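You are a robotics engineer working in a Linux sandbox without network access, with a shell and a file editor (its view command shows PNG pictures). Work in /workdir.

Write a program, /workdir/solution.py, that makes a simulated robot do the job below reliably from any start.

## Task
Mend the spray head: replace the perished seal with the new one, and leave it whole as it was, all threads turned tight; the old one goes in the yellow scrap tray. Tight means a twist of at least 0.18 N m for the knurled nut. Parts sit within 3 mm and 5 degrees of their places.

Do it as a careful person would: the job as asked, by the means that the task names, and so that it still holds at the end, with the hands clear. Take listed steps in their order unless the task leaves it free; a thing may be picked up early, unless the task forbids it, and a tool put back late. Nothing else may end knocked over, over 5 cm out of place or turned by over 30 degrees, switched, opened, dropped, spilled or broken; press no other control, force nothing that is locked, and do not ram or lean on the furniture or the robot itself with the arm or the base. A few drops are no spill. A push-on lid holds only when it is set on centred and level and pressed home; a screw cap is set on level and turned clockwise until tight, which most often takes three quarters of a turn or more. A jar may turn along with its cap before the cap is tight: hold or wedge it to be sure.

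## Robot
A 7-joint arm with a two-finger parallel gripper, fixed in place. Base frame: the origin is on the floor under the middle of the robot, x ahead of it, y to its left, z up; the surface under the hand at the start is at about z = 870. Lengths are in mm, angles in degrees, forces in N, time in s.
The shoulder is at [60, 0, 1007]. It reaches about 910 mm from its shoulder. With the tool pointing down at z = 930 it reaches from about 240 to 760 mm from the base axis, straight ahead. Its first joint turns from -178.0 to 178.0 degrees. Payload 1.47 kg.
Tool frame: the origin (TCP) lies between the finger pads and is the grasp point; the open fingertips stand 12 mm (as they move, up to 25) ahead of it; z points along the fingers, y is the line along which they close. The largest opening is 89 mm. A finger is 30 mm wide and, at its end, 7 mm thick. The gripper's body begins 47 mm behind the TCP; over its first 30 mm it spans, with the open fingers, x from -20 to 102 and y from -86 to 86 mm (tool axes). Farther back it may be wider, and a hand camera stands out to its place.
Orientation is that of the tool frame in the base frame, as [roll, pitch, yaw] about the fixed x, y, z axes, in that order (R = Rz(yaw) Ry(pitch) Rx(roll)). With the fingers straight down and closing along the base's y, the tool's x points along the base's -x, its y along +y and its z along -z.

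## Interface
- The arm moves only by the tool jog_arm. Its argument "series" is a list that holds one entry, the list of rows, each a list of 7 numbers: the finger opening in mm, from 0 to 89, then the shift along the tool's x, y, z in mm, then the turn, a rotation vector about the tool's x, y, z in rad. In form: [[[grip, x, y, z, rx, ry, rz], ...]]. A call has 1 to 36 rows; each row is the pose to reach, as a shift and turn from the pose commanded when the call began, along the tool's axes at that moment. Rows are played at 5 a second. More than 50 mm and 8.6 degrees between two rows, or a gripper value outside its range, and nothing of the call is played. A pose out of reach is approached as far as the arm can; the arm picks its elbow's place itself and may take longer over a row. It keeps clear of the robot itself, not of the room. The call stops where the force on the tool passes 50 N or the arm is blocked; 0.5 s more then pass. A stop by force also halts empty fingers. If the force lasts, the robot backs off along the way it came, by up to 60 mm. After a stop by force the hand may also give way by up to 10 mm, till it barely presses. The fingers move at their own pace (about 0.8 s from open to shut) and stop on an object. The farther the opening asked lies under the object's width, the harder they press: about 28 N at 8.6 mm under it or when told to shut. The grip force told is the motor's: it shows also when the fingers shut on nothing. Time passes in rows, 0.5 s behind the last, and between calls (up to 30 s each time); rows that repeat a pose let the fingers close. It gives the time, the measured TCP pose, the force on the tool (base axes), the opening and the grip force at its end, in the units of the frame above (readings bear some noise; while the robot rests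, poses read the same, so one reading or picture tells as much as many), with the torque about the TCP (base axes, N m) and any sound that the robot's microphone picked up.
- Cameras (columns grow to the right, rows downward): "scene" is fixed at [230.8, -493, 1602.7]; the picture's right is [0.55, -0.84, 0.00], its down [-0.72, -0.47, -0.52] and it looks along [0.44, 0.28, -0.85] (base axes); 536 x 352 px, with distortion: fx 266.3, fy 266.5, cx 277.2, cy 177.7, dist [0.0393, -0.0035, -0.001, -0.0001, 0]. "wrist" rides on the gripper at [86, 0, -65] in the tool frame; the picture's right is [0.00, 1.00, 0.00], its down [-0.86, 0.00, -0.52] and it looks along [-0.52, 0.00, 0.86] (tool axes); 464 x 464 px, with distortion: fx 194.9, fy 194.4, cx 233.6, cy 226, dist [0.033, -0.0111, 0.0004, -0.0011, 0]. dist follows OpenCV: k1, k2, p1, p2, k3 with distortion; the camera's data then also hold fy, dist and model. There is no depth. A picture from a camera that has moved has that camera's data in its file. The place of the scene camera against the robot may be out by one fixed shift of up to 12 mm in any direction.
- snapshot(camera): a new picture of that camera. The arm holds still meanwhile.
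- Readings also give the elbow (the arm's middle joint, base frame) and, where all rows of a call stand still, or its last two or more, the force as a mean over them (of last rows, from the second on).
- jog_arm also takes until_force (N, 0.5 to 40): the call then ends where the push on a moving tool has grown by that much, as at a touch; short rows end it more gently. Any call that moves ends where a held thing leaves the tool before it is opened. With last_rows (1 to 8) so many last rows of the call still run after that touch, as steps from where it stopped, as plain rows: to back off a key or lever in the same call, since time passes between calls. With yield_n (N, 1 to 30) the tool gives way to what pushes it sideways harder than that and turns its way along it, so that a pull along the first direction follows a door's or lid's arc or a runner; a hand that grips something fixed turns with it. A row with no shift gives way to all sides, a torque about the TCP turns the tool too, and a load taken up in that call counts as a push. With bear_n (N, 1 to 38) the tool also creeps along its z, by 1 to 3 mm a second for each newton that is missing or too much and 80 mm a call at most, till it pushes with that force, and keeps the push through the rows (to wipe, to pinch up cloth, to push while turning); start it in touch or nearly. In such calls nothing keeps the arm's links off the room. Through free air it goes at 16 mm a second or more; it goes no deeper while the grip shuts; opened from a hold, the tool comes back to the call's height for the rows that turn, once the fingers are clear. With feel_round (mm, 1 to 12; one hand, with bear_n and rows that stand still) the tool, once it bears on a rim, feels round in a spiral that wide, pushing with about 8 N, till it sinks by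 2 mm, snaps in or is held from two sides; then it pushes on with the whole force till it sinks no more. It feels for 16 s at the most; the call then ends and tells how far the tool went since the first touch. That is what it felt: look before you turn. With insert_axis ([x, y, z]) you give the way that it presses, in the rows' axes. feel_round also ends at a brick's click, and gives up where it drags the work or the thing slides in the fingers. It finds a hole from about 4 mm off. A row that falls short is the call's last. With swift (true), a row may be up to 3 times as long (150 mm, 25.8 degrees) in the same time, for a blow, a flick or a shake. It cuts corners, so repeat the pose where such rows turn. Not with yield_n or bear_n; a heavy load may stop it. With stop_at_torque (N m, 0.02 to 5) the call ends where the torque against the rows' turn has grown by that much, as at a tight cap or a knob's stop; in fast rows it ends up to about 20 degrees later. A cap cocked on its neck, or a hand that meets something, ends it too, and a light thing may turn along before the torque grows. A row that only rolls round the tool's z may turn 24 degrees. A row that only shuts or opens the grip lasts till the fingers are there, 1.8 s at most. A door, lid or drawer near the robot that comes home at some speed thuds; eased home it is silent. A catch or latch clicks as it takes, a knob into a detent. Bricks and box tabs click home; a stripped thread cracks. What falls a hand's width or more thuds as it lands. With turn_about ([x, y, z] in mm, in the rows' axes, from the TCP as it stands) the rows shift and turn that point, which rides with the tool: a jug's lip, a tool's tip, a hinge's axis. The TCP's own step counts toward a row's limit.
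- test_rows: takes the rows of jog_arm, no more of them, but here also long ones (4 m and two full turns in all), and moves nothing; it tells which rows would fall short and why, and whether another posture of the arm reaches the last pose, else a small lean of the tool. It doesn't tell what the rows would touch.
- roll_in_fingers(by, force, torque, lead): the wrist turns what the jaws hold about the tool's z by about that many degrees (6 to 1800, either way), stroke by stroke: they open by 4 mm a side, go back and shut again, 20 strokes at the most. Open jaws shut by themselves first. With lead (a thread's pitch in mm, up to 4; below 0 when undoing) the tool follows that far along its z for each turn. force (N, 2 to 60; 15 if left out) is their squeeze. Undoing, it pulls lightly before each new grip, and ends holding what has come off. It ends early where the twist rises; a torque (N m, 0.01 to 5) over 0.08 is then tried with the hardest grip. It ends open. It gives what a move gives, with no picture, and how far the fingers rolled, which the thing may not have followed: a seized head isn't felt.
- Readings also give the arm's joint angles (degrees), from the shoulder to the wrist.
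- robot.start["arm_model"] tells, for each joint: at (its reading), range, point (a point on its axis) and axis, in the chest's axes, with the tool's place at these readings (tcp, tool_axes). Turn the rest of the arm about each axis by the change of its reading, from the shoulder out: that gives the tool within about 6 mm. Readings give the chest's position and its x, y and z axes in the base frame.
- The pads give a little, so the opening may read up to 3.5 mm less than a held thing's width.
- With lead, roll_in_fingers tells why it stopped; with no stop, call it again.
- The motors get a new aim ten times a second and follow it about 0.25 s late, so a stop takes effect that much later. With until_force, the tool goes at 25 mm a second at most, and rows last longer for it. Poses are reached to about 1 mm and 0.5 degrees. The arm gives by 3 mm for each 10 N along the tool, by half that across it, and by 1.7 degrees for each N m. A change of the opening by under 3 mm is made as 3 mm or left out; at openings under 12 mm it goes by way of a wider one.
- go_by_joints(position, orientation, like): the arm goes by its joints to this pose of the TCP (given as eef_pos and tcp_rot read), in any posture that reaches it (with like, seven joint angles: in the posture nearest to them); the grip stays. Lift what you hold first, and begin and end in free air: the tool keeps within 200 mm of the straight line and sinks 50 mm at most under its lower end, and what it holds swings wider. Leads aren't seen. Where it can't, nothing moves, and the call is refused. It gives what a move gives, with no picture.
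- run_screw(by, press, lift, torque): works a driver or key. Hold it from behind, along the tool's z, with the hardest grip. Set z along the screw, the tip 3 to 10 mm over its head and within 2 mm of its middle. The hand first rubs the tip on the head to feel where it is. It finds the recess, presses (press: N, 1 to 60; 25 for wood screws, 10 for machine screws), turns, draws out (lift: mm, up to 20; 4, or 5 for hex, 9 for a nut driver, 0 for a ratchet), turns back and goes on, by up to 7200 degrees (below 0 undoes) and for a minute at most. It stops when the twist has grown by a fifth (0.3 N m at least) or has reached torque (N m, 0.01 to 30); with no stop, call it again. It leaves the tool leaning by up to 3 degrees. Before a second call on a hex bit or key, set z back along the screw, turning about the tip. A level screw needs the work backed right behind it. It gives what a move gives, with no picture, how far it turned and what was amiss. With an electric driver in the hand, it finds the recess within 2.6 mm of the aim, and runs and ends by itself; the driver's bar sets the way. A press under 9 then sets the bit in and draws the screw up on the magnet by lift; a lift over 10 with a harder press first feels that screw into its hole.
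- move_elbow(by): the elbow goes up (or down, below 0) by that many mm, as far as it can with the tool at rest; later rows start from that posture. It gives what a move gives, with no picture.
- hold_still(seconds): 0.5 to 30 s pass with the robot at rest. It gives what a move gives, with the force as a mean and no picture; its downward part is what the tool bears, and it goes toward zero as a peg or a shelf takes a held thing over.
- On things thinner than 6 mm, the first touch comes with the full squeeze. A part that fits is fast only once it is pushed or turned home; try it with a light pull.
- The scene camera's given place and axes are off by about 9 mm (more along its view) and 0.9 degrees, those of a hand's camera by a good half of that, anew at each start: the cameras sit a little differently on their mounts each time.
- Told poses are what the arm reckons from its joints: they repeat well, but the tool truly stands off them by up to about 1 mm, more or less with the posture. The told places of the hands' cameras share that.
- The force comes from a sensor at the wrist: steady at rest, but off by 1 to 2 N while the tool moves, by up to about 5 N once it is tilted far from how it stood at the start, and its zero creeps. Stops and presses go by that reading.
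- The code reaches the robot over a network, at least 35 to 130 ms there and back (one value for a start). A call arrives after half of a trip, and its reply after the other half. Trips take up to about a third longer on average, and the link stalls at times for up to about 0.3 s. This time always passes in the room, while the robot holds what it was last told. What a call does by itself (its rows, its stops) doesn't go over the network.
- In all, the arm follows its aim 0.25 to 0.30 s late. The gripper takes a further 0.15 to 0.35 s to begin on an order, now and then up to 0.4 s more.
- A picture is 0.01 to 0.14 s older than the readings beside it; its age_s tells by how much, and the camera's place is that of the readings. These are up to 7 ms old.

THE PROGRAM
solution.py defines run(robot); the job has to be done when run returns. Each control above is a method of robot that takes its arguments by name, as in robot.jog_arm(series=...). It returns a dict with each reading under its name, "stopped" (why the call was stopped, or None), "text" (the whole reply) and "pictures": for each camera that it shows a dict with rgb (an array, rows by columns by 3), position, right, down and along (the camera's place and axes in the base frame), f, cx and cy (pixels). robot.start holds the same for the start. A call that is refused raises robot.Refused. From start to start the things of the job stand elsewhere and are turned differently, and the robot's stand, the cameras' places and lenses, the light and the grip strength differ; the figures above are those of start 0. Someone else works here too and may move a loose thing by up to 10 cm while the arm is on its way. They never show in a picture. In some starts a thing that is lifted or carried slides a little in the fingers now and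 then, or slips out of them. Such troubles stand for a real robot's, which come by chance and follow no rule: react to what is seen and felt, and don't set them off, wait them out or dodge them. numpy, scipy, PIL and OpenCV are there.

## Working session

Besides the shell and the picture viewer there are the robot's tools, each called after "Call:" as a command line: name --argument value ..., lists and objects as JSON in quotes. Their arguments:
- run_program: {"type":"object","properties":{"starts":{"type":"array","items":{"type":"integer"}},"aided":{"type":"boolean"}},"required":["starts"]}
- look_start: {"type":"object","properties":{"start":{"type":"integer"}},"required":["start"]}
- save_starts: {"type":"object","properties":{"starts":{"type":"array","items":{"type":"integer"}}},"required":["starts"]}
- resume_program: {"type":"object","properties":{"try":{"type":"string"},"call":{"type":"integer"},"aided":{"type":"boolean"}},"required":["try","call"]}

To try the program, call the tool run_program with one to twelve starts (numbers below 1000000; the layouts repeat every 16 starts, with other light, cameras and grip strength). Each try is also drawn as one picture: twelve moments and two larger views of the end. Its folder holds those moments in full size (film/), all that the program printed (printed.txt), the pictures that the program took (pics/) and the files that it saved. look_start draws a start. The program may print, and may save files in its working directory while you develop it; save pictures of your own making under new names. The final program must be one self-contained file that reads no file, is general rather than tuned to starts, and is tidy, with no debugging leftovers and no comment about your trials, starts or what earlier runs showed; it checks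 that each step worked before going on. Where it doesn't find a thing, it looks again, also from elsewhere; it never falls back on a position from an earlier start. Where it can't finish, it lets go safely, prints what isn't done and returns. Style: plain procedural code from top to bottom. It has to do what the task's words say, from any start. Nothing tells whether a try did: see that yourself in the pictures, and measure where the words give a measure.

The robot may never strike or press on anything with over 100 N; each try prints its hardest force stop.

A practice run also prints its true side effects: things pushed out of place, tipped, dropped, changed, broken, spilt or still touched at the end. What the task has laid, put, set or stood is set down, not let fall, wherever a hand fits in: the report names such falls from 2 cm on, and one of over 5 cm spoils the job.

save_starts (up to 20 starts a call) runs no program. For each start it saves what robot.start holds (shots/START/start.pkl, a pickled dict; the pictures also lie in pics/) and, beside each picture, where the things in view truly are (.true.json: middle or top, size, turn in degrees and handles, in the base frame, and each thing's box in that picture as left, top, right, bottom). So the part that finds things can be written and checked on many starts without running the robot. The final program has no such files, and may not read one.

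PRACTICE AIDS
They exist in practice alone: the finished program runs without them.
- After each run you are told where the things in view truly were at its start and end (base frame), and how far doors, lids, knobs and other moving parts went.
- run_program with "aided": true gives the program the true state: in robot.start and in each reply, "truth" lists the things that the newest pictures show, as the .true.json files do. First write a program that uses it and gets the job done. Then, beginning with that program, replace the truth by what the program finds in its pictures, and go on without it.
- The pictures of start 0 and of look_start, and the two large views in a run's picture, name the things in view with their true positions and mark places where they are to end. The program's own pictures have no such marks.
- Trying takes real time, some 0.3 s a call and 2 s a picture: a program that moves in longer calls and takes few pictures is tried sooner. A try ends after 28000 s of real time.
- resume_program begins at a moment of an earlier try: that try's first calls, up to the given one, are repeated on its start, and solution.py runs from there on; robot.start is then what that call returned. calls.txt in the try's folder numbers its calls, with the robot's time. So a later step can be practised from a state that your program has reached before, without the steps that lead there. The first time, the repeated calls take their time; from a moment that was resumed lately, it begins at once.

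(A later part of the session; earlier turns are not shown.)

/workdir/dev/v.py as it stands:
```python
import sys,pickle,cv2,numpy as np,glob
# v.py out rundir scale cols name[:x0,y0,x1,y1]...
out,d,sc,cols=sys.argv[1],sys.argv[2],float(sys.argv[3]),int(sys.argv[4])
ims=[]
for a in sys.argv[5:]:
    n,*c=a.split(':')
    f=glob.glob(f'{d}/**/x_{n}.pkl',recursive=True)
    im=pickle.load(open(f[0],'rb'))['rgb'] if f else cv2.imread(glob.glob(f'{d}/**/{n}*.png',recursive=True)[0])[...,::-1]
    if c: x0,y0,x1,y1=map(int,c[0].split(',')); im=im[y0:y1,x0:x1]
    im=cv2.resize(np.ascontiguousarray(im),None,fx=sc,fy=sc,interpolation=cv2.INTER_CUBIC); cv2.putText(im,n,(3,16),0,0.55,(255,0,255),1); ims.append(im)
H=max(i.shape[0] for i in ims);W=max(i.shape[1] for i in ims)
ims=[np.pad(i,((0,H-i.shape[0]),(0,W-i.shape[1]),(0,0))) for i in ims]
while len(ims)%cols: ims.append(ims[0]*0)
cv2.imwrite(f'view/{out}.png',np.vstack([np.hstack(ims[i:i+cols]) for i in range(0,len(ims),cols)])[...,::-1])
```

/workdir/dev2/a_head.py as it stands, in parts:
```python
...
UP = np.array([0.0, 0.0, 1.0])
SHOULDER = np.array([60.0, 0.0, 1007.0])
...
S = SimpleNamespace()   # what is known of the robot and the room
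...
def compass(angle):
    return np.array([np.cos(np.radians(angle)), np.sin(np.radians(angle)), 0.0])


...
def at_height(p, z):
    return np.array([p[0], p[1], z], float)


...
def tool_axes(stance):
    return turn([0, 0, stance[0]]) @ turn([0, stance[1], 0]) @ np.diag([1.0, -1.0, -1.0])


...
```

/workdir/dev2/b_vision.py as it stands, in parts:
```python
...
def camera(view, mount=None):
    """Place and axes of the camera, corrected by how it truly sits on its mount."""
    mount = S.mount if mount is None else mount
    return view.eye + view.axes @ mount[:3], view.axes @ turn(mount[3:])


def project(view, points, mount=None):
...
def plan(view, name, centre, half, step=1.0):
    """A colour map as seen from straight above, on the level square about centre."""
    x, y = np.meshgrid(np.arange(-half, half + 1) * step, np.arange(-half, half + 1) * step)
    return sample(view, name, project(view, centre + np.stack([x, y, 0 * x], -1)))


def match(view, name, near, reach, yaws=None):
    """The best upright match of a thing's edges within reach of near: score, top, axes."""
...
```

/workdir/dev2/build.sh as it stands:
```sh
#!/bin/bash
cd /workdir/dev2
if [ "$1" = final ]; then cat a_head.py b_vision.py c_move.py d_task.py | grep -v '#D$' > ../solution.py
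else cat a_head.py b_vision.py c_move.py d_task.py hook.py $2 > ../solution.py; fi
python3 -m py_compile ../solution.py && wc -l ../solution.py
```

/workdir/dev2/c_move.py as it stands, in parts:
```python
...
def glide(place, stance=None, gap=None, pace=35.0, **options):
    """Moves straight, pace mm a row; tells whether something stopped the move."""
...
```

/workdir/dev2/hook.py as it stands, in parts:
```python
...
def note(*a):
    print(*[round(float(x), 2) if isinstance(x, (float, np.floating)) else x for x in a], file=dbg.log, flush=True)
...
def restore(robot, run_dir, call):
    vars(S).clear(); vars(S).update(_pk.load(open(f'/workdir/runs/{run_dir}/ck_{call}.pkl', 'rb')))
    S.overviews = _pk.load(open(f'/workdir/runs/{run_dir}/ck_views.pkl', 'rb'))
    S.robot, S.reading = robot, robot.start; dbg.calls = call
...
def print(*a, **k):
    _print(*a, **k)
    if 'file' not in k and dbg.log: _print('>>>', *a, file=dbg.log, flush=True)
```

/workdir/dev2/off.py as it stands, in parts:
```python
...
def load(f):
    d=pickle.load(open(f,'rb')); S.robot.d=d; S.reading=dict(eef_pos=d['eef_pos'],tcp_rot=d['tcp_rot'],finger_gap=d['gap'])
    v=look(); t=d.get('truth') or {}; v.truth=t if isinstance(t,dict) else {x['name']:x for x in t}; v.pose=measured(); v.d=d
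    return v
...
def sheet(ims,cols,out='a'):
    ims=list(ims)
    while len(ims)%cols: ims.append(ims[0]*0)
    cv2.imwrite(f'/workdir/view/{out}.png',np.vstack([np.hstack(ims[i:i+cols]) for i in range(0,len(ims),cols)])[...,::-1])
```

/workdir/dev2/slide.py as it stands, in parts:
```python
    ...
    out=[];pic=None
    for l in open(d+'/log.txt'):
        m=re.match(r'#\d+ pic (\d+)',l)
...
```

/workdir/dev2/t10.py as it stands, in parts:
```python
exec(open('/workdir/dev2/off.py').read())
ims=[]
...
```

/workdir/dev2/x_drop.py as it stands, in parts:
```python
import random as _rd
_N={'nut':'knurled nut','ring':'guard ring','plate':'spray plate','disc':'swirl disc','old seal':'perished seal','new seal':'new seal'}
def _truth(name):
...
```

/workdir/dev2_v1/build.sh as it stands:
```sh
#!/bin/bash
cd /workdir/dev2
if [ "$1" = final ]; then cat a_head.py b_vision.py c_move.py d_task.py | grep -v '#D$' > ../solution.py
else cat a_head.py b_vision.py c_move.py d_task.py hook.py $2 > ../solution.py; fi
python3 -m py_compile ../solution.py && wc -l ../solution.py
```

Call:
run_program --starts '[147,107,3,5,14,7]' --aided true

```text
start 147: the program ran to its end; ended at 350 s after 218 calls; force stops 0; side effects: none; picture: runs/023_start147/film.png
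truly, at the start (base frame, mm): spray head middle [510.0, -359.0, 926.0], turned -141.0 degrees; new seal middle [426.0, -479.0, 891.0], turned -135.0 degrees; spray plate middle [510.0, -359.0, 950.0], turned -141.0 degrees; guard ring middle [510.0, -359.0, 955.0], turned -141.0 degrees; knurled nut middle [510.0, -359.0, 968.0], turned -141.0 degrees; yellow scrap tray top [346.0, -509.0, 882.0], turned -135.0 degrees; peeler hose tail drawer middle [552.0, -608.0, 1200.0], slid to 0.0 (shut 0.0, open 135.0); plug fuse middle [427.0, -674.0, 1120.0], turned 112.0 degrees; sink hose tail drawer middle [552.0, -608.0, 1285.0], slid to 0.0 (shut 0.0, open 135.0); scrap tray middle [346.0, -509.0, 887.0], turned -135.0 degrees; repair board middle [463.0, -392.0, 882.0], turned -135.0 degrees; urn control knob drawer middle [552.0, -608.0, 1115.0], slid to -0.0 (shut 0.0, open 135.0); steel parts dish middle [177.0, -530.0, 891.0], turned -135.0 degrees; peeler control knob drawer middle [679.0, -481.0, 1200.0], slid to 0.0 (shut 0.0, open 135.0); peeler table foot drawer middle [424.0, -735.0, 1200.0], slid to 0.0 (shut 0.0, open 135.0); sink table foot drawer middle [424.0, -735.0, 1285.0], slid to 0.0 (shut 0.0, open 135.0)
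truly, at the end (base frame, mm): spray head middle [510.0, -361.0, 926.0], turned -140.0 degrees; new seal middle [426.0, -480.0, 891.0], turned -135.0 degrees; swirl disc middle [440.0, -400.0, 882.0], turned -32.0 degrees; spray plate middle [486.0, -250.0, 885.0], turned -126.0 degrees; guard ring middle [401.0, -327.0, 884.0], turned -148.0 degrees; knurled nut middle [526.0, -325.0, 910.0], turned -159.0 degrees; perished seal middle [509.0, -361.0, 944.0], turned -141.0 degrees; yellow scrap tray top [346.0, -510.0, 882.0], turned -135.0 degrees; repair board middle [463.0, -393.0, 882.0], turned -135.0 degrees; scrap tray middle [346.0, -510.0, 887.0], turned -135.0 degrees; steel parts dish middle [177.0, -530.0, 891.0], turned -135.0 degrees; laundry control knob drawer middle [552.0, -608.0, 1030.0], slid to 0.0 (shut 0.0, open 135.0); urn control knob drawer middle [552.0, -608.0, 1115.0], slid to -0.0 (shut 0.0, open 135.0); laundry plug fuse drawer middle [679.0, -481.0, 1030.0], slid to -0.0 (shut 0.0, open 135.0); urn lid knob drawer middle [679.0, -481.0, 1115.0], slid to 0.0 (shut 0.0, open 135.0); plug fuse middle [427.0, -674.0, 1120.0], turned 112.0 degrees
truly, parts that move: peeler hose tail drawer slides from 0 (shut) to 135 (open) mm: 0 at the start, 0 to 0 on the way, 0 at the end; sink hose tail drawer slides from 0 (shut) to 135 (open) mm: 0 at the start, 0 to 0 on the way, 0 at the end; urn control knob drawer slides from 0 (shut) to 135 (open) mm: -0 at the start, -0 to -0 on the way, -0 at the end; peeler control knob drawer slides from 0 (shut) to 135 (open) mm: 0 at the start, 0 to 0 on the way, 0 at the end; peeler table foot drawer slides from 0 (shut) to 135 (open) mm: 0 at the start, 0 to 0 on the way, 0 at the end; sink table foot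 drawer slides from 0 (shut) to 135 (open) mm: 0 at the start, 0 to 0 on the way, 0 at the end; laundry plug fuse drawer slides from 0 (shut) to 135 (open) mm: -0 at the start, -0 to -0 on the way, -0 at the end; urn lid knob drawer slides from 0 (shut) to 135 (open) mm: 0 at the start, 0 to 0 on the way, 0 at the end
n0:180@32 d0:0@8 p0:14@-1 r0:18@-2 d1:180@8
t 350.1 real 780 cpu 22

start 107: the program ran to its end; ended at 316 s after 203 calls; force stops 0; side effects: none; picture: runs/023_start107/film.png
truly, at the start (base frame, mm): spray head middle [555.0, 65.0, 926.0], turned -107.0 degrees; new seal middle [590.0, -88.0, 891.0], turned -90.0 degrees; spray plate middle [555.0, 65.0, 950.0], turned -107.0 degrees; guard ring middle [555.0, 65.0, 955.0], turned -107.0 degrees; knurled nut middle [555.0, 65.0, 968.0], turned -107.0 degrees; yellow scrap tray top [555.0, -165.0, 882.0], turned -90.0 degrees; spray head leaflet middle [449.0, 438.0, 1003.0], turned -98.0 degrees
truly, at the end (base frame, mm): spray head middle [555.0, 64.0, 926.0], turned -107.0 degrees; new seal middle [590.0, -89.0, 891.0], turned -90.0 degrees; swirl disc middle [499.0, 3.0, 882.0], turned 48.0 degrees; spray plate middle [428.0, 85.0, 880.0], turned -89.0 degrees; guard ring middle [393.0, 66.0, 891.0], turned 119.0 degrees; knurled nut middle [491.0, 51.0, 886.0], turned 16.0 degrees; perished seal middle [555.0, 63.0, 944.0], turned -107.0 degrees; yellow scrap tray top [555.0, -166.0, 882.0], turned -90.0 degrees; repair board middle [555.0, -1.0, 882.0], turned -90.0 degrees; scrap tray middle [555.0, -166.0, 887.0], turned -90.0 degrees; spray head leaflet middle [449.0, 438.0, 1003.0], turned -98.0 degrees
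truly, parts that move: peeler hose tail drawer slides from 0 (shut) to 135 (open) mm: 0 at the start, 0 to 0 on the way, 0 at the end; urn control knob drawer slides from 0 (shut) to 135 (open) mm: -0 at the start, -0 to -0 on the way, -0 at the end; peeler control knob drawer slides from 0 (shut) to 135 (open) mm: 0 at the start, 0 to 0 on the way, 0 at the end; urn lid knob drawer slides from 0 (shut) to 135 (open) mm: 0 at the start, 0 to 0 on the way, 0 at the end; sink sealing ring drawer slides from 0 (shut) to 135 (open) mm: -0 at the start, -0 to -0 on the way, -0 at the end; sink hose tail drawer slides from 0 (shut) to 135 (open) mm: 0 at the start, 0 to 0 on the way, 0 at the end; laundry plug fuse drawer slides from 0 (shut) to 135 (open) mm: -0 at the start, -0 to -0 on the way, -0 at the end; laundry control knob drawer slides from 0 (shut) to 135 (open) mm: 0 at the start, 0 to 0 on the way, 0 at the end
n0:0@8 d0:180@8 p0:180@0 r0:155@0 n1:ERR
t 316.2 real 742 cpu 21

start 3: the program ran to its end; ended at 332 s after 211 calls; force stops 0; side effects: spray nut on the floor; picture: runs/023_start3/film.png
truly, at the start (base frame, mm): spray head middle [510.0, -359.0, 926.0], turned -141.0 degrees; new seal middle [426.0, -479.0, 891.0], turned -135.0 degrees; spray plate middle [510.0, -359.0, 950.0], turned -141.0 degrees; guard ring middle [510.0, -359.0, 955.0], turned -141.0 degrees; knurled nut middle [510.0, -359.0, 968.0], turned -141.0 degrees; yellow scrap tray top [346.0, -509.0, 882.0], turned -135.0 degrees
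truly, at the end (base frame, mm): spray head middle [510.0, -360.0, 926.0], turned -140.0 degrees; new seal middle [426.0, -480.0, 891.0], turned -135.0 degrees; swirl disc middle [418.0, -364.0, 882.0], turned -159.0 degrees; spray plate middle [482.0, -254.0, 885.0], turned -172.0 degrees; guard ring middle [458.0, -344.0, 904.0], turned -133.0 degrees; perished seal middle [510.0, -360.0, 944.0], turned -140.0 degrees; yellow scrap tray top [347.0, -509.0, 882.0], turned -135.0 degrees; repair board middle [463.0, -393.0, 882.0], turned -135.0 degrees; spray head leaflet middle [749.0, -62.0, 1003.0], turned -126.0 degrees; scrap tray middle [347.0, -509.0, 887.0], turned -135.0 degrees; laundry plug fuse drawer middle [679.0, -481.0, 1030.0], slid to -0.0 (shut 0.0, open 135.0); urn lid knob drawer middle [679.0, -481.0, 1115.0], slid to 0.0 (shut 0.0, open 135.0)
truly, parts that move: laundry plug fuse drawer slides from 0 (shut) to 135 (open) mm: -0 at the start, -0 to -0 on the way, -0 at the end; urn lid knob drawer slides from 0 (shut) to 135 (open) mm: 0 at the start, 0 to 0 on the way, 0 at the end; laundry control knob drawer slides from 0 (shut) to 135 (open) mm: 0 at the start, 0 to 0 on the way, 0 at the end; urn control knob drawer slides from 0 (shut) to 135 (open) mm: -0 at the start, -0 to -0 on the way, -0 at the end; peeler control knob drawer slides from 0 (shut) to 135 (open) mm: 0 at the start, 0 to 0 on the way, 0 at the end; peeler hose tail drawer slides from 0 (shut) to 135 (open) mm: 0 at the start, 0 to 0 on the way, 0 at the end; laundry sealing ring drawer slides from 0 (shut) to 135 (open) mm: 0 at the start, 0 to 0 on the way, 0 at the end; urn sealing ring drawer slides from 0 (shut) to 135 (open) mm: 0 at the start, 0 to 0 on the way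, 0 at the end
n0:44@-7 d0:0@8 p0:0@8 r0:40@4 d1:ERR p1:166@-2
t 331.9 real 756 cpu 22

start 5: the program ran to its end; ended at 356 s after 212 calls; force stops 0; side effects: none; picture: runs/023_start5/film.png
truly, at the start (base frame, mm): spray head middle [432.0, -441.0, 926.0], turned -133.0 degrees; new seal middle [355.0, -550.0, 891.0], turned -135.0 degrees; spray plate middle [432.0, -441.0, 950.0], turned -133.0 degrees; guard ring middle [432.0, -441.0, 955.0], turned -133.0 degrees; knurled nut middle [433.0, -441.0, 968.0], turned -133.0 degrees; yellow scrap tray top [276.0, -580.0, 882.0], turned -135.0 degrees; spray head leaflet middle [659.0, -119.0, 1003.0], turned -138.0 degrees
truly, at the end (base frame, mm): spray head middle [432.0, -441.0, 926.0], turned -133.0 degrees; new seal middle [355.0, -550.0, 891.0], turned -135.0 degrees; swirl disc middle [385.0, -444.0, 906.0], turned -148.0 degrees; spray plate middle [341.0, -384.0, 884.0], turned -134.0 degrees; guard ring middle [404.0, -386.0, 902.0], turned -108.0 degrees; knurled nut middle [472.0, -239.0, 878.0], turned -19.0 degrees; perished seal middle [432.0, -442.0, 944.0], turned -133.0 degrees; yellow scrap tray top [276.0, -580.0, 882.0], turned -135.0 degrees; repair board middle [392.0, -463.0, 882.0], turned -135.0 degrees; scrap tray middle [276.0, -580.0, 887.0], turned -135.0 degrees; laundry plug fuse drawer middle [608.0, -552.0, 1030.0], slid to -0.0 (shut 0.0, open 135.0); spray head leaflet middle [659.0, -119.0, 1003.0], turned -138.0 degrees; urn lid knob drawer middle [608.0, -552.0, 1115.0], slid to 0.0 (shut 0.0, open 135.0); steel parts dish middle [106.0, -601.0, 891.0], turned -135.0 degrees; peeler control knob drawer middle [608.0, -552.0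, 1200.0], slid to 0.0 (shut 0.0, open 135.0); laundry control knob drawer middle [481.0, -679.0, 1030.0], slid to 0.0 (shut 0.0, open 135.0)
truly, parts that move: peeler control knob drawer slides from 0 (shut) to 135 (open) mm: 0 at the start, 0 to 0 on the way, 0 at the end; laundry plug fuse drawer slides from 0 (shut) to 135 (open) mm: -0 at the start, -0 to -0 on the way, -0 at the end; urn lid knob drawer slides from 0 (shut) to 135 (open) mm: 0 at the start, 0 to 0 on the way, 0 at the end; laundry control knob drawer slides from 0 (shut) to 135 (open) mm: 0 at the start, 0 to 0 on the way, 0 at the end; urn control knob drawer slides from 0 (shut) to 135 (open) mm: -0 at the start, -0 to -0 on the way, -0 at the end; peeler hose tail drawer slides from 0 (shut) to 135 (open) mm: 0 at the start, 0 to 0 on the way, 0 at the end; laundry sealing ring drawer slides from 0 (shut) to 135 (open) mm: 0 at the start, 0 to 0 on the way, 0 at the end; urn sealing ring drawer slides from 0 (shut) to 135 (open) mm: 0 at the start, 0 to 0 on the way, 0 at the end
n0:0@0 d0:0@32 p0:168@0 r0:0@0 n1:ERR r1:35@2
t 356.0 real 763 cpu 29

start 14: the program ran to its end; ended at 366 s after 214 calls; force stops 0; side effects: none; picture: runs/023_start14/film.png
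truly, at the start (base frame, mm): spray head middle [644.0, -16.0, 926.0], turned -134.0 degrees; new seal middle [532.0, -161.0, 891.0], turned -135.0 degrees; spray plate middle [644.0, -16.0, 950.0], turned -134.0 degrees; guard ring middle [644.0, -16.0, 955.0], turned -134.0 degrees; knurled nut middle [644.0, -16.0, 968.0], turned -134.0 degrees; yellow scrap tray top [502.0, -66.0, 882.0], turned 128.0 degrees; scrap tray middle [502.0, -66.0, 887.0], turned 128.0 degrees
truly, at the end (base frame, mm): spray head middle [644.0, -16.0, 926.0], turned -134.0 degrees; new seal middle [531.0, -161.0, 891.0], turned -135.0 degrees; swirl disc middle [451.0, 6.0, 874.0], turned 49.0 degrees; spray plate middle [521.0, 175.0, 880.0], turned -135.0 degrees; guard ring middle [555.0, 34.0, 885.0], turned -96.0 degrees; knurled nut middle [556.0, 82.0, 878.0], turned 162.0 degrees; perished seal middle [644.0, -16.0, 944.0], turned -134.0 degrees; yellow scrap tray top [502.0, -66.0, 882.0], turned 128.0 degrees; scrap tray middle [502.0, -66.0, 887.0], turned 128.0 degrees; repair board middle [569.0, -74.0, 882.0], turned -135.0 degrees; spray head leaflet middle [818.0, 282.0, 1003.0], turned -140.0 degrees; steel parts dish middle [283.0, -212.0, 891.0], turned -135.0 degrees; laundry plug fuse drawer middle [785.0, -163.0, 1030.0], slid to -0.0 (shut 0.0, open 135.0); urn lid knob drawer middle [785.0, -163.0, 1115.0], slid to 0.0 (shut 0.0, open 135.0)
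truly, parts that move: peeler table foot drawer slides from 0 (shut) to 135 (open) mm: 0 at the start, 0 to 0 on the way, 0 at the end; peeler hose tail drawer slides from 0 (shut) to 135 (open) mm: 0 at the start, 0 to 0 on the way, 0 at the end; urn plug fuse drawer slides from 0 (shut) to 135 (open) mm: 0 at the start, 0 to 0 on the way, 0 at the end; urn control knob drawer slides from 0 (shut) to 135 (open) mm: -0 at the start, -0 to -0 on the way, -0 at the end; sink table foot drawer slides from 0 (shut) to 135 (open) mm: 0 at the start, 0 to 0 on the way, 0 at the end; sink hose tail drawer slides from 0 (shut) to 135 (open) mm: 0 at the start, 0 to 0 on the way, 0 at the end; laundry table foot drawer slides from 0 (shut) to 135 (open) mm: 0 at the start, 0 to 0 on the way, 0 at the end; laundry control knob drawer slides from 0 (shut) to 135 (open) mm: 0 at the start, 0 to 0 on the way, 0 at the end
n0:180@0 d0:180@0 p0:ERR r0:168@-2
t 366.0 real 833 cpu 22

start 7: the program ran to its end; ended at 315 s after 183 calls; force stops 0; side effects: none; picture: runs/023_start7/film.png
truly, at the start (base frame, mm): spray head middle [675.0, -250.0, 926.0], turned -125.0 degrees; new seal middle [602.0, -373.0, 891.0], turned -135.0 degrees; spray plate middle [675.0, -250.0, 950.0], turned -125.0 degrees; guard ring middle [675.0, -250.0, 955.0], turned -125.0 degrees; knurled nut middle [675.0, -250.0, 968.0], turned -125.0 degrees; yellow scrap tray top [521.0, -305.0, 882.0], turned -112.0 degrees; steel parts dish middle [354.0, -424.0, 891.0], turned -135.0 degrees; scrap tray middle [521.0, -305.0, 887.0], turned -112.0 degrees
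truly, at the end (base frame, mm): spray head middle [675.0, -251.0, 926.0], turned -125.0 degrees; new seal middle [602.0, -374.0, 891.0], turned -135.0 degrees; swirl disc middle [494.0, -291.0, 883.0], turned 93.0 degrees; spray plate middle [578.0, -218.0, 884.0], turned -101.0 degrees; guard ring middle [618.0, -87.0, 879.0], turned -127.0 degrees; knurled nut middle [636.0, -204.0, 886.0], turned -7.0 degrees; perished seal middle [675.0, -251.0, 944.0], turned -125.0 degrees; yellow scrap tray top [521.0, -305.0, 882.0], turned -112.0 degrees; scrap tray middle [520.0, -305.0, 887.0], turned -112.0 degrees; repair board middle [640.0, -287.0, 882.0], turned -135.0 degrees; steel parts dish middle [354.0, -424.0, 891.0], turned -135.0 degrees
truly, parts that move: laundry plug fuse drawer slides from 0 (shut) to 135 (open) mm: -0 at the start, -0 to -0 on the way, -0 at the end; urn lid knob drawer slides from 0 (shut) to 135 (open) mm: 0 at the start, 0 to 0 on the way, 0 at the end; laundry control knob drawer slides from 0 (shut) to 135 (open) mm: 0 at the start, 0 to 0 on the way, 0 at the end; peeler control knob drawer slides from 0 (shut) to 135 (open) mm: 0 at the start, 0 to 0 on the way, 0 at the end; urn control knob drawer slides from 0 (shut) to 135 (open) mm: -0 at the start, -0 to -0 on the way, -0 at the end; laundry sealing ring drawer slides from 0 (shut) to 135 (open) mm: 0 at the start, 0 to 0 on the way, 0 at the end; peeler hose tail drawer slides from 0 (shut) to 135 (open) mm: 0 at the start, 0 to 0 on the way, 0 at the end; urn sealing ring drawer slides from 0 (shut) to 135 (open) mm: 0 at the start, 0 to 0 on the way, 0 at the end
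n0:0@8 d0:173@5 p0:168@-2 r0:ERR n1:ERR
t 315.3 real 723 cpu 22
```

```bash
cd /workdir
grep -h "^ERR" runs/023_*/log.txt; cd dev2; cat > fallen.py <<'E'
exec(open('/workdir/dev2/off.py').read())
import re
TN={'nut':'knurled nut','ring':'guard ring','plate':'spray plate','disc':'swirl disc','old seal':'perished seal','new seal':'new seal'}
def cases():
    out=[]
    for d in sorted(glob.glob('/workdir/runs/023_*')):
        if not d.split('_')[-1].startswith('start'): continue
        for l in open(d+'/log.txt'):
            m=re.match(r'DROP (\w+) .* pic (\d+)',l)
            if m: out.append([d,m.group(1),int(m.group(2))])
            m=re.match(r'ODD (\w+) (\d+)',l)
            if m: out[-1].append(int(m.group(2)))
    return out
def get(d,n):
    v=load(f'{d}/x_{n}.pkl'); S.mount=v.d['mount']; S.table=v.d['table']; return v
if __name__=='__main__':
    ims=[]
    for name in ('nut','disc','plate','ring'):
        row=[]
        for d,n,*pics in cases():
            if n!=name or len(pics)<2: continue
            for p in pics[1:3]:
                v=get(d,p); t=v.truth.get(TN[n])
                if not t: continue
                u=project(v,np.array(t['centre'])).astype(int); r=45 if n in('nut','disc') else 60
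                im=cv2.resize(np.pad(v.rgb,((80,80),(80,80),(0,0)))[u[1]+80-r:u[1]+80+r,u[0]+80-r:u[0]+80+r],(180,180),interpolation=cv2.INTER_CUBIC)
                cv2.putText(im,f"{d.split('start')[1]}/{p} t{t['tilt']}",(2,12),0,.45,(255,0,255),1); row.append(im)
        ims+=(row+[row[0]*0]*8)[:8]
    sheet(ims,8)
E
python3 fallen.py
```

```text
ERR nut there is no room for the hand
ERR plate the plate slipped out of the fingers
ERR disc there is no room for the hand
ERR nut there is no room for the hand
ERR ring the way is blocked
ERR nut there is no room for the hand
```

View /workdir/view/a.png

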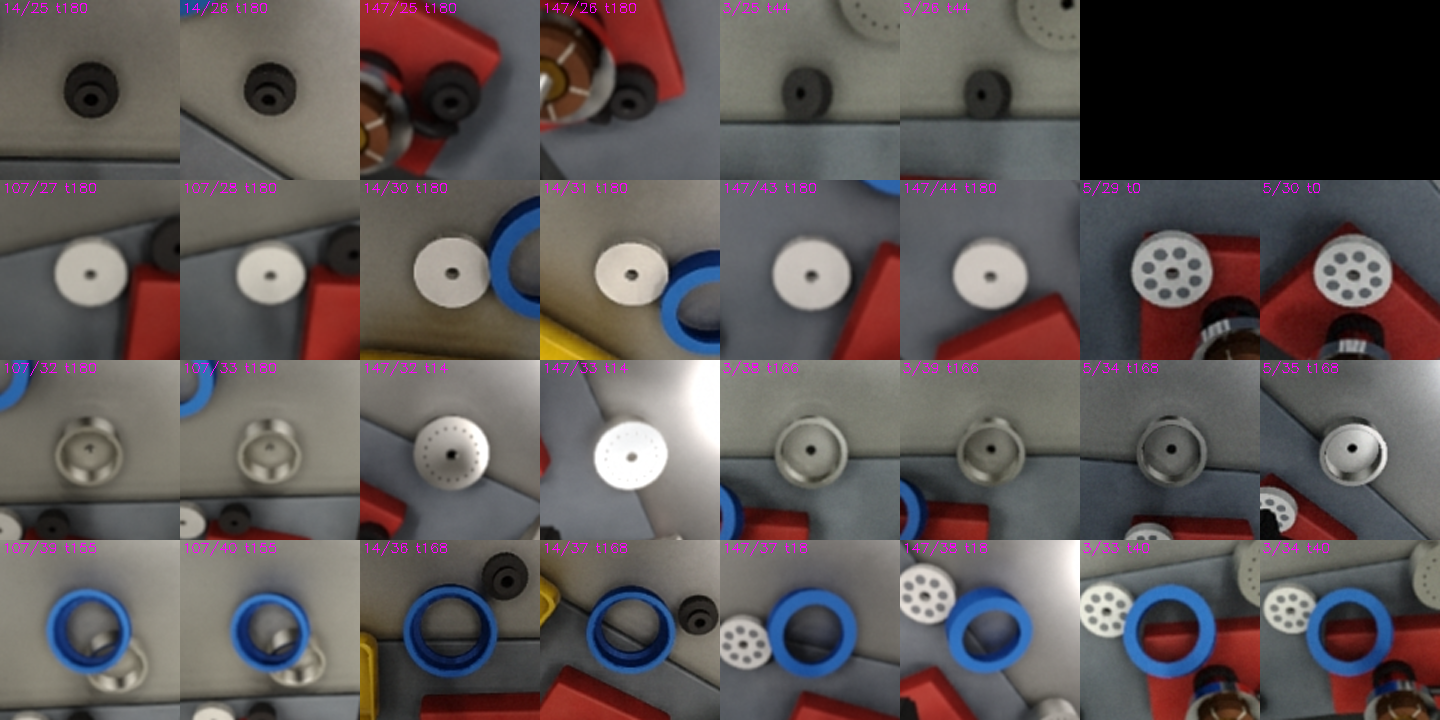

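```bash
cd /workdir; grep -B7 -A9 "^ERR plate" runs/023_start14/log.txt | dev2/lg 150; grep "^DROP" runs/023_start*/log.txt | sed 's/runs.023_start//; s/.log.txt:DROP//' | cut -c1-100; python3 dev/v.py a runs/023_start14 1.6 2 24:60,60,400,380 25:60,60,400,380
```

```text
travel 0 needed 9.3 has 17.46
  #191 336.9 6 g60  [521.8, 174.2, 930.7] F [-0.1, 0.5, 0.0] T -0.02 g 60.0 0.1  
#192 pic 33
part plate 0.81 0.95 [ 0.06 -0.16  0.  ]
  #193 339.3 8 g60 u4 [521.6, 173.1, 898.7] F [0.1, 0.2, 0.2] T -0.01 g 60.0 0.1  
  #194 340.5 1 g40  [521.8, 173.0, 899.3] F [0.2, 0.0, 1.8] T -0.01 g 48.8 23.1  
  #195 342.5 8 g40 u5 [521.5, 173.6, 931.8] F [0.1, 0.1, -0.1] T -0.01 g 40.0 0.0 stopped in row 8: the held thing left the tool; the commanded pose i
ERR plate the plate slipped out of the fingers
stance [493.0, 0.0] room 28.39
travel 0 needed 9.3 has 25.77
  #196 344.0 4 g22  [494.3, 60.2, 940.5] F [0.0, 0.2, 0.0] T -0.02 g 22.0 0.1  
#197 pic 34
      TRUE spray plate (521.0, 175.0, 880.0, -135.0, 0)
part ring 0.73 1.0 [ 0.25 -0.12  0.  ]
  #198 346.4 8 g22 u4 [494.6, 60.9, 908.3] F [0.0, 0.2, 0.1] T -0.01 g 22.0 0.1  
  #199 347.6 1 g9  [494.6, 60.9, 908.2] F [0.1, 0.2, 0.1] T -0.02 g 14.4 16.7  
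  #200 349.9 8 g9 u5 [494.7, 61.2, 940.7] F [-0.1, 0.2, -0.4] T -0.02 g 14.4 16.9  
107 nut 0 1 4 ([491.0, 52.0, 886.0], 0, [878.0, 895.0]) pic 24
107 disc 0 4 7 ([499.0, 3.0, 882.0], 180, [878.0, 886.0]) pic 26
107 plate 0 4 6 ([428.0, 85.0, 880.0], 180, [870.0, 889.0]) pic 31
107 ring 0 3 6 ([393.0, 66.0, 891.0], 155, [870.0, 911.0]) pic 38
14 nut 0 1 5 ([556.0, 82.0, 878.0], 180, [870.0, 887.0]) pic 24
14 disc 0 0 8 ([451.0, 6.0, 874.0], 180, [870.0, 878.0]) pic 29
14 ring 0 3 5 ([555.0, 34.0, 885.0], 168, [868.0, 902.0]) pic 35
147 nut 0 2 5 ([526.0, -325.0, 910.0], 180, [902.0, 919.0]) pic 24
147 disc 0 2 7 ([396.0, -361.0, 882.0], 0, [878.0, 886.0]) pic 29
147 plate 0 1 6 ([486.0, -250.0, 885.0], 14, [869.0, 902.0]) pic 31
147 ring 0 0 5 ([401.0, -326.0, 888.0], 18, [868.0, 908.0]) pic 36
147 disc 1 2 4 ([440.0, -400.0, 882.0], 180, [878.0, 886.0]) pic 42
3 nut 0 3 5 ([471.0, -247.0, 881.0], 44, [863.0, 900.0]) pic 24
3 disc 0 3 7 ([418.0, -364.0, 882.0], 0, [878.0, 886.0]) pic 28
3 plate 0 1 6 ([488.0, -274.0, 888.0], 0, [878.0, 897.0]) pic 30
3 ring 0 0 5 ([458.0, -344.0, 904.0], 40, [874.0, 933.0]) pic 32
3 plate 1 1 3 ([482.0, -254.0, 885.0], 166, [868.0, 903.0]) pic 37
5 nut 0 1 5 ([472.0, -239.0, 878.0], 0, [870.0, 887.0]) pic 26
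5 disc 0 4 7 ([385.0, -444.0, 906.0], 0, [902.0, 910.0]) pic 28
5 plate 0 3 6 ([341.0, -384.0, 884.0], 168, [870.0, 899.0]) pic 33
5 ring 0 0 6 ([374.0, -290.0, 879.0], 0, [870.0, 888.0]) pic 38
5 ring 1 3 6 ([404.0, -386.0, 902.0], 35, [872.0, 932.0]) pic 40
7 nut 0 2 5 ([628.0, -210.0, 886.0], 0, [878.0, 895.0]) pic 24
7 disc 0 2 8 ([494.0, -291.0, 883.0], 173, [875.0, 890.0]) pic 26
7 plate 0 3 6 ([578.0, -218.0, 884.0], 168, [868.0, 901.0]) pic 31
```

View /workdir/view/a.png

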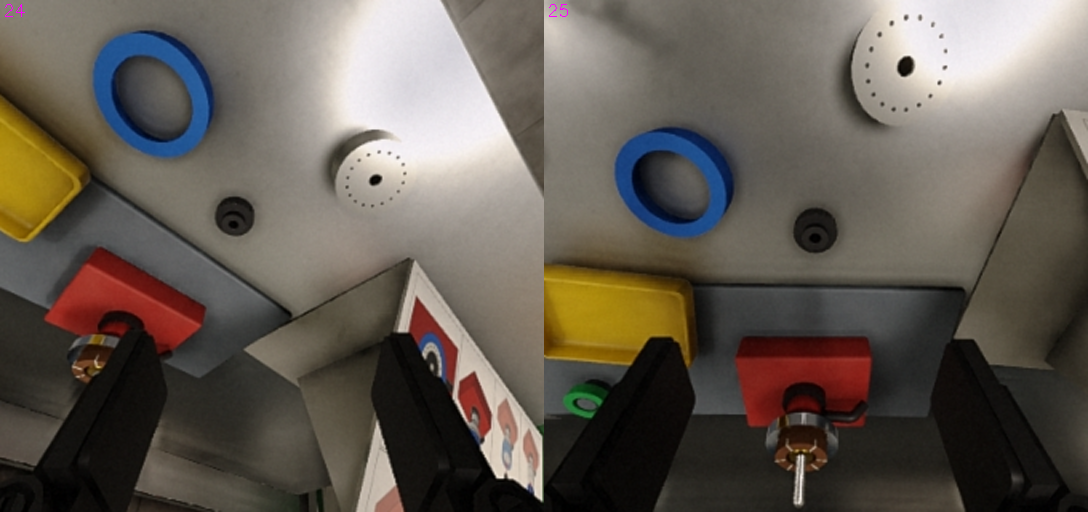

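```bash
cd /workdir; grep -H "===== drops" runs/023_start*/log.txt; cat > dev2/x_reach.py <<'E'

def _run(robot):
    restore(robot, '023_start107', 138)
    def rel(place, axes):
        return [60.0, *map(float, np.r_[S.axes.T @ (place - S.place), Rotation.from_matrix(S.axes.T @ axes).as_rotvec()])]
    glide(at_height(S.place, S.table + 150))
    shown = 0
    for r in (300, 360, 420, 480):
        spot = at_height(SHOULDER + r * compass(0), S.table + 10); line = []
        for j7 in range(-150, 151, 30):
            h = 360 - j7; h0 = S.stance[0]
            rows = [rel(spot + 140 * UP, tool_axes((x, 0))) for x in np.linspace(h0, h, 5)[1:]]
            rows += [rel(spot + 50 * UP - 20 * tool_axes((h, l))[:, 2], tool_axes((h, l))) for l in (-30, -60)]
            rows += [rel(spot + z * UP - 20 * tool_axes((h, l))[:, 2], tool_axes((h, l))) for z, l in ((0, -60), (30, -60), (30, 30), (0, 30), (15, -60))]
            rep = robot.test_rows(series=[rows])
            note(r, j7, rep['text'])
            if shown < 1: print({k: v for k, v in rep.items() if k != 'pictures'}); shown += 1
E
dev2/build.sh dev x_reach.py
```

```text
runs/023_start107/log.txt:===== drops after call 135
runs/023_start14/log.txt:===== drops after call 156
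runs/023_start147/log.txt:===== drops after call 134
runs/023_start3/log.txt:===== drops after call 137
runs/023_start5/log.txt:===== drops after call 137
runs/023_start7/log.txt:===== drops after call 136
1327 ../solution.py
```

```bash
cd /workdir; sed -i 's/023_start107., 138/023_start107'"'"', 135/' dev2/x_reach.py; dev2/build.sh dev x_reach.py; grep -n restore dev2/x_reach.py; sed -n '134,136p' runs/023_start107/calls.txt
```

```text
1327 ../solution.py
3:    restore(robot, '023_start107', 135)
134 238.8 s jog_arm
135 238.9 s snapshot
136 240.8 s jog_arm
```

Call:
resume_program --try "023_start107" --call 135 --aided true

```text
start 107: the program ran to its end; ended at 242 s after 45 calls; force stops 0; side effects: none; picture: runs/024_start107/film.png
truly, at the start (base frame, mm): spray head middle [555.0, 65.0, 926.0], turned -107.0 degrees; new seal middle [590.0, -88.0, 891.0], turned -90.0 degrees; spray plate middle [555.0, 65.0, 950.0], turned -107.0 degrees; guard ring middle [555.0, 65.0, 955.0], turned -107.0 degrees; knurled nut middle [555.0, 65.0, 968.0], turned -107.0 degrees; yellow scrap tray top [555.0, -165.0, 882.0], turned -90.0 degrees; spray head leaflet middle [449.0, 438.0, 1003.0], turned -98.0 degrees
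truly, at the end (base frame, mm): spray head middle [555.0, 64.0, 926.0], turned -107.0 degrees; new seal middle [590.0, -89.0, 891.0], turned -90.0 degrees; swirl disc middle [419.0, -116.0, 874.0], turned -133.0 degrees; spray plate middle [378.0, 123.0, 880.0], turned -102.0 degrees; guard ring middle [419.0, -17.0, 879.0], turned -117.0 degrees; knurled nut middle [419.0, 63.0, 878.0], turned 10.0 degrees; perished seal middle [555.0, 63.0, 944.0], turned -107.0 degrees; yellow scrap tray top [555.0, -166.0, 882.0], turned -90.0 degrees; scrap tray middle [555.0, -166.0, 887.0], turned -90.0 degrees; repair board middle [555.0, -1.0, 882.0], turned -90.0 degrees; steel parts dish middle [450.0, -300.0, 891.0], turned -90.0 degrees; laundry control knob drawer middle [770.0, -90.0, 1030.0], slid to 0.0 (shut 0.0, open 135.0); urn control knob drawer middle [770.0, -90.0, 1115.0], slid to -0.0 (shut 0.0, open 135.0); laundry table foot drawer middle [770.0, -270.0, 1030.0], slid to 0.0 (shut 0.0, open 135.0); urn plug fuse drawer middle [770.0, -270.0, 1115.0], slid to 0.0 (shut 0.0, open 135.0); peeler hose tail drawer middle [770.0, -90.0, 1200.0], slid to 0.0 (shut 0.0, open 135.0)
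truly, parts that move: peeler hose tail drawer slides from 0 (shut) to 135 (open) mm: 0 at the start, 0 to 0 on the way, 0 at the end; urn control knob drawer slides from 0 (shut) to 135 (open) mm: -0 at the start, -0 to -0 on the way, -0 at the end; peeler control knob drawer slides from 0 (shut) to 135 (open) mm: 0 at the start, 0 to 0 on the way, 0 at the end; urn lid knob drawer slides from 0 (shut) to 135 (open) mm: 0 at the start, 0 to 0 on the way, 0 at the end; sink sealing ring drawer slides from 0 (shut) to 135 (open) mm: -0 at the start, -0 to -0 on the way, -0 at the end; sink hose tail drawer slides from 0 (shut) to 135 (open) mm: 0 at the start, 0 to 0 on the way, 0 at the end; laundry plug fuse drawer slides from 0 (shut) to 135 (open) mm: -0 at the start, -0 to -0 on the way, -0 at the end; laundry control knob drawer slides from 0 (shut) to 135 (open) mm: 0 at the start, 0 to 0 on the way, 0 at the end
ize': [100.0, 84.0, 96.0], 'yaw': -107.0, 'tilt': 0, 'foot_top_z': [878.0, 974.0]}, {'name': 'new seal', 'centre': [590.0, -89.0, 891.0], 'size': [34.0, 34.0, 8.0], 'yaw': -90.0, 'tilt': 0, 'foot_top_z': [887.0, 895.0]}, {'name': 'swirl disc', 'centre': [419.0, -116.0, 874.0], 'size': [39.0, 39.0, 8.0], 'yaw': -133.0, 'tilt': 0, 'foot_top_z': [870.0, 878.0]}, {'name': 'spray plate', 'centre': [378.0, 123.0, 880.0], 'size': [49.0, 49.0, 20.0], 'yaw': -102.0, 'tilt': 0, 'foot_top_z': [870.0, 889.0]}, {'name': 'guard ring', 'centre': [419.0, -17.0, 879.0], 'size': [59.0, 59.0, 18.0], 'yaw': -117.0, 'tilt': 0, 'foot_top_z': [870.0, 888.0]}, {'name': 'knurled nut', 'centre': [419.0, 63.0, 878.0], 'size': [27.0, 27.0, 17.0], 'yaw': 10.0, 'tilt': 0, 'foot_top_z': [870.0, 887.0]}, {'name': 'yellow scrap tray', 'top': [555.0, -166.0, 882.0], 'size': [66.0, 100.0],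 'yaw': -90.0}, {'name': 'scrap tray', 'centre': [555.0, -166.0, 887.0], 'size': [75.0, 110.0, 18.0], 'yaw': -90.0, 'tilt': 0, 'foot_top_z': [878.0, 896.0]}, {'name': 'repair board', 'centre': [555.0, -1.0, 882.0], 'size': [420.0, 150.0, 24.0], 'yaw': -90.0, 'tilt': 0, 'foot_top_z': [870.0, 894.0]}, {'name': 'steel parts dish', 'centre': [450.0, -300.0, 891.0], 'size': [150.0, 146.0, 42.0], 'yaw': -90.0, 'tilt': 0, 'foot_top_z': [870.0, 912.0]}, {'name': 'laundry control knob drawer', 'centre': [770.0, -90.0, 1030.0], 'handles': [[666.0, -90.0, 1026.0]], 'moves': 'slides', 'axis': [-1.0, 0.0, 0.0], 'now': 0.0, 'shut_open': [0.0, 135.0]}, {'name': 'urn control knob drawer', 'centre': [770.0, -90.0, 1115.0], 'handles': [[666.0, -90.0, 1110.0]], 'moves': 'slides', 'axis': [-1.0, 0.0, 0.0], 'now': -0.0, 'shut_open': [0.0, 135.0]}, {'name': 'laundry table foot drawer', 'centre': [770.0, -270.0, 1030.0], 'handles': [[666.0, -270.0, 1026.0]], 'moves': 'slides', 'axis': [-1.0, 0.0, 0.0], 'now': 0.0, 'shut_open': [0.0, 135.0]}, {'name': 'urn plug fuse drawer', 'centre': [770.0, -270.0, 1115.0], 'handles': [[666.0, -270.0, 1110.0]], 'moves': 'slides', 'axis': [-1.0, 0.0, 0.0], 'now': 0.0, 'shut_open': [0.0, 135.0]}, {'name': 'peeler hose tail drawer', 'centre': [770.0, -90.0, 1200.0], 'handles': [[666.0, -90.0, 1196.0]], 'moves': 'slides', 'axis': [-1.0, 0.0, 0.0], 'now': 0.0, 'shut_open': [0.0, 135.0]}, {'name': 'laundry plug fuse drawer', 'centre': [770.0, 90.0, 1030.0], 'handles': [[666.0, 90.0, 1026.0]], 'moves': 'slides', 'axis': [-1.0, 0.0, 0.0], 'now': -0.0, 'shut_open': [0.0, 135.0]}]}
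t 240.1 real 86 cpu 2
```

```bash
cd /workdir; python3 - <<'E'
import re
L=open('runs/024_start107/log.txt').read()
rows=re.findall(r'^(\d{3}) (-?\d+) (.*)$',L,re.M)
seen=set()
for r,j,t in rows:
    k=re.sub(r'[-\d.]+','#',t)[:60]
    if k not in seen: seen.add(k); print(r,j,t[:420])
for R in ('300','360','420','480'):
    print(R,' '.join(f"{j}:{'ok' if not re.search('short',t) else re.search(r'[0-9]+',t).group(0)}" for r,j,t in rows if r==R))
print(re.search(r">>> \{(.{0,300})",L).group(1))
E
```

```text
300 -150 every row is in reach
300 -30 would fall short: row 6, 7, 8, 9, 11 (row 6: joint 2, 4 at its end (1 is at the shoulder); short by 3.0 mm and 7.0 degrees; another posture of the arm reaches the last pose)
300 30 would fall short: row 6, 7, 8, 9, 11 (row 6: joint 4 at its end (1 is at the shoulder); short by 3.0 mm and 6.0 degrees; no clear posture reaches the last pose from here; it does with the tool turned by [-10.0, -7.0, -9.0] degrees about the base axes)
300 60 would fall short: row 4, 5, 6, 7, 8, 9, 10, 11 (row 4: the arm would meet the robot's body; short by 0.0 mm and 36.0 degrees; another posture of the arm reaches the last pose)
300 120 would fall short: row 3, 4, 9, 10, 11 (row 3: the arm would meet the robot's body; short by 0.0 mm and 42.0 degrees; another posture of the arm reaches the last pose)
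300 150 would fall short: row 3, 4 (row 3: the arm would meet the robot's body; short by 0.0 mm and 21.0 degrees; another posture of the arm reaches the last pose)
360 120 would fall short: row 3, 4, 6, 9, 10, 11 (row 3: the arm would meet the robot's body; short by 0.0 mm and 57.0 degrees; another posture of the arm reaches the last pose)
420 60 would fall short: row 4, 5, 6, 7, 8, 9, 10, 11 (row 4: joint 7 at its end (1 is at the shoulder); short by 1.0 mm and 63.0 degrees; another posture of the arm reaches the last pose)
420 120 would fall short: row 3, 4, 5, 6, 7, 8, 9, 10, 11 (row 3: joint 7 at its end (1 is at the shoulder); short by 1.0 mm and 70.0 degrees; another posture of the arm reaches the last pose)
420 150 would fall short: row 3, 4, 6 (row 3: joint 7 at its end (1 is at the shoulder); short by 1.0 mm and 47.0 degrees; another posture of the arm reaches the last pose)
480 -150 would fall short: row 8 (row 8: the arm is stretched; short by 11.0 mm and 0.0 degrees; no clear posture reaches the last pose from here; it does with the tool turned by [-1.0, -12.0, -9.0] degrees about the base axes)
480 150 would fall short: row 3, 4, 6, 7, 8, 9, 11 (row 3: joint 7 at its end (1 is at the shoulder); short by 0.0 mm and 57.0 degrees; another posture of the arm reaches the last pose)
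300 -150:ok -120:ok -90:ok -60:ok -30:6 0:6 30:6 60:4 90:4 120:3 150:3
360 -150:ok -120:ok -90:ok -60:ok -30:ok 0:ok 30:ok 60:4 90:4 120:3 150:3
420 -150:ok -120:ok -90:ok -60:ok -30:ok 0:ok 30:ok 60:4 90:4 120:3 150:3
480 -150:8 -120:ok -90:ok -60:ok -30:ok 0:ok 30:ok 60:4 90:4 120:3 150:3
'stopped': None, 'text': 'every row is in reach', 'every row is in reach': '', 'truth': [{'name': 'spray head', 'centre': [555.0, 64.0, 926.0], 'size': [100.0, 84.0, 96.0], 'yaw': -107.0, 'tilt': 0, 'foot_top_z': [878.0, 974.0]}, {'name': 'new seal', 'centre': [590.0, -89.0, 891.0], 'size': [34.0, 3
```

```bash
cd /workdir/dev2; cat > t11.py <<'E'
exec(open('/workdir/dev2/fallen.py').read().split("if __name__")[0])
ims=[]
for d,p,n,z in [('14',25,'nut',17),('14',26,'nut',17),('107',32,'plate',19),('5',35,'plate',24),('14',36,'ring',24),('14',30,'disc',8)]:
    v=get(f'/workdir/runs/023_start{d}',p); t=v.truth[TN[n]]
    c=np.array([*t['centre'][:2],S.table+z]); half=175; step=0.2
    im=plan(v,'level',c,half,step); im=np.clip((im-im.min())/(np.percentile(im,70 if n=='nut' else 99)-im.min())*255,0,255).astype(np.uint8)
    im=cv2.cvtColor(im,cv2.COLOR_GRAY2RGB)
    for k in range(-30,31,5):
        x=int(half+k/step); cv2.line(im,(x,half-2-3*(k%10==0)),(x,half+2+3*(k%10==0)),(255,0,255),1); cv2.line(im,(half-2-3*(k%10==0),x),(half+2+3*(k%10==0),x),(255,0,255),1)
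    print(n,(camera(v)[0]-c).round()); ims.append(im)
sheet(ims,3)
E
python3 t11.py
```

```text
nut [-59.  62. 172.]
nut [-104.   27.  172.]
plate [-99.   5. 189.]
plate [-113.   10.  182.]
ring [-58.  63. 165.]
disc [-58.  63. 181.]
```

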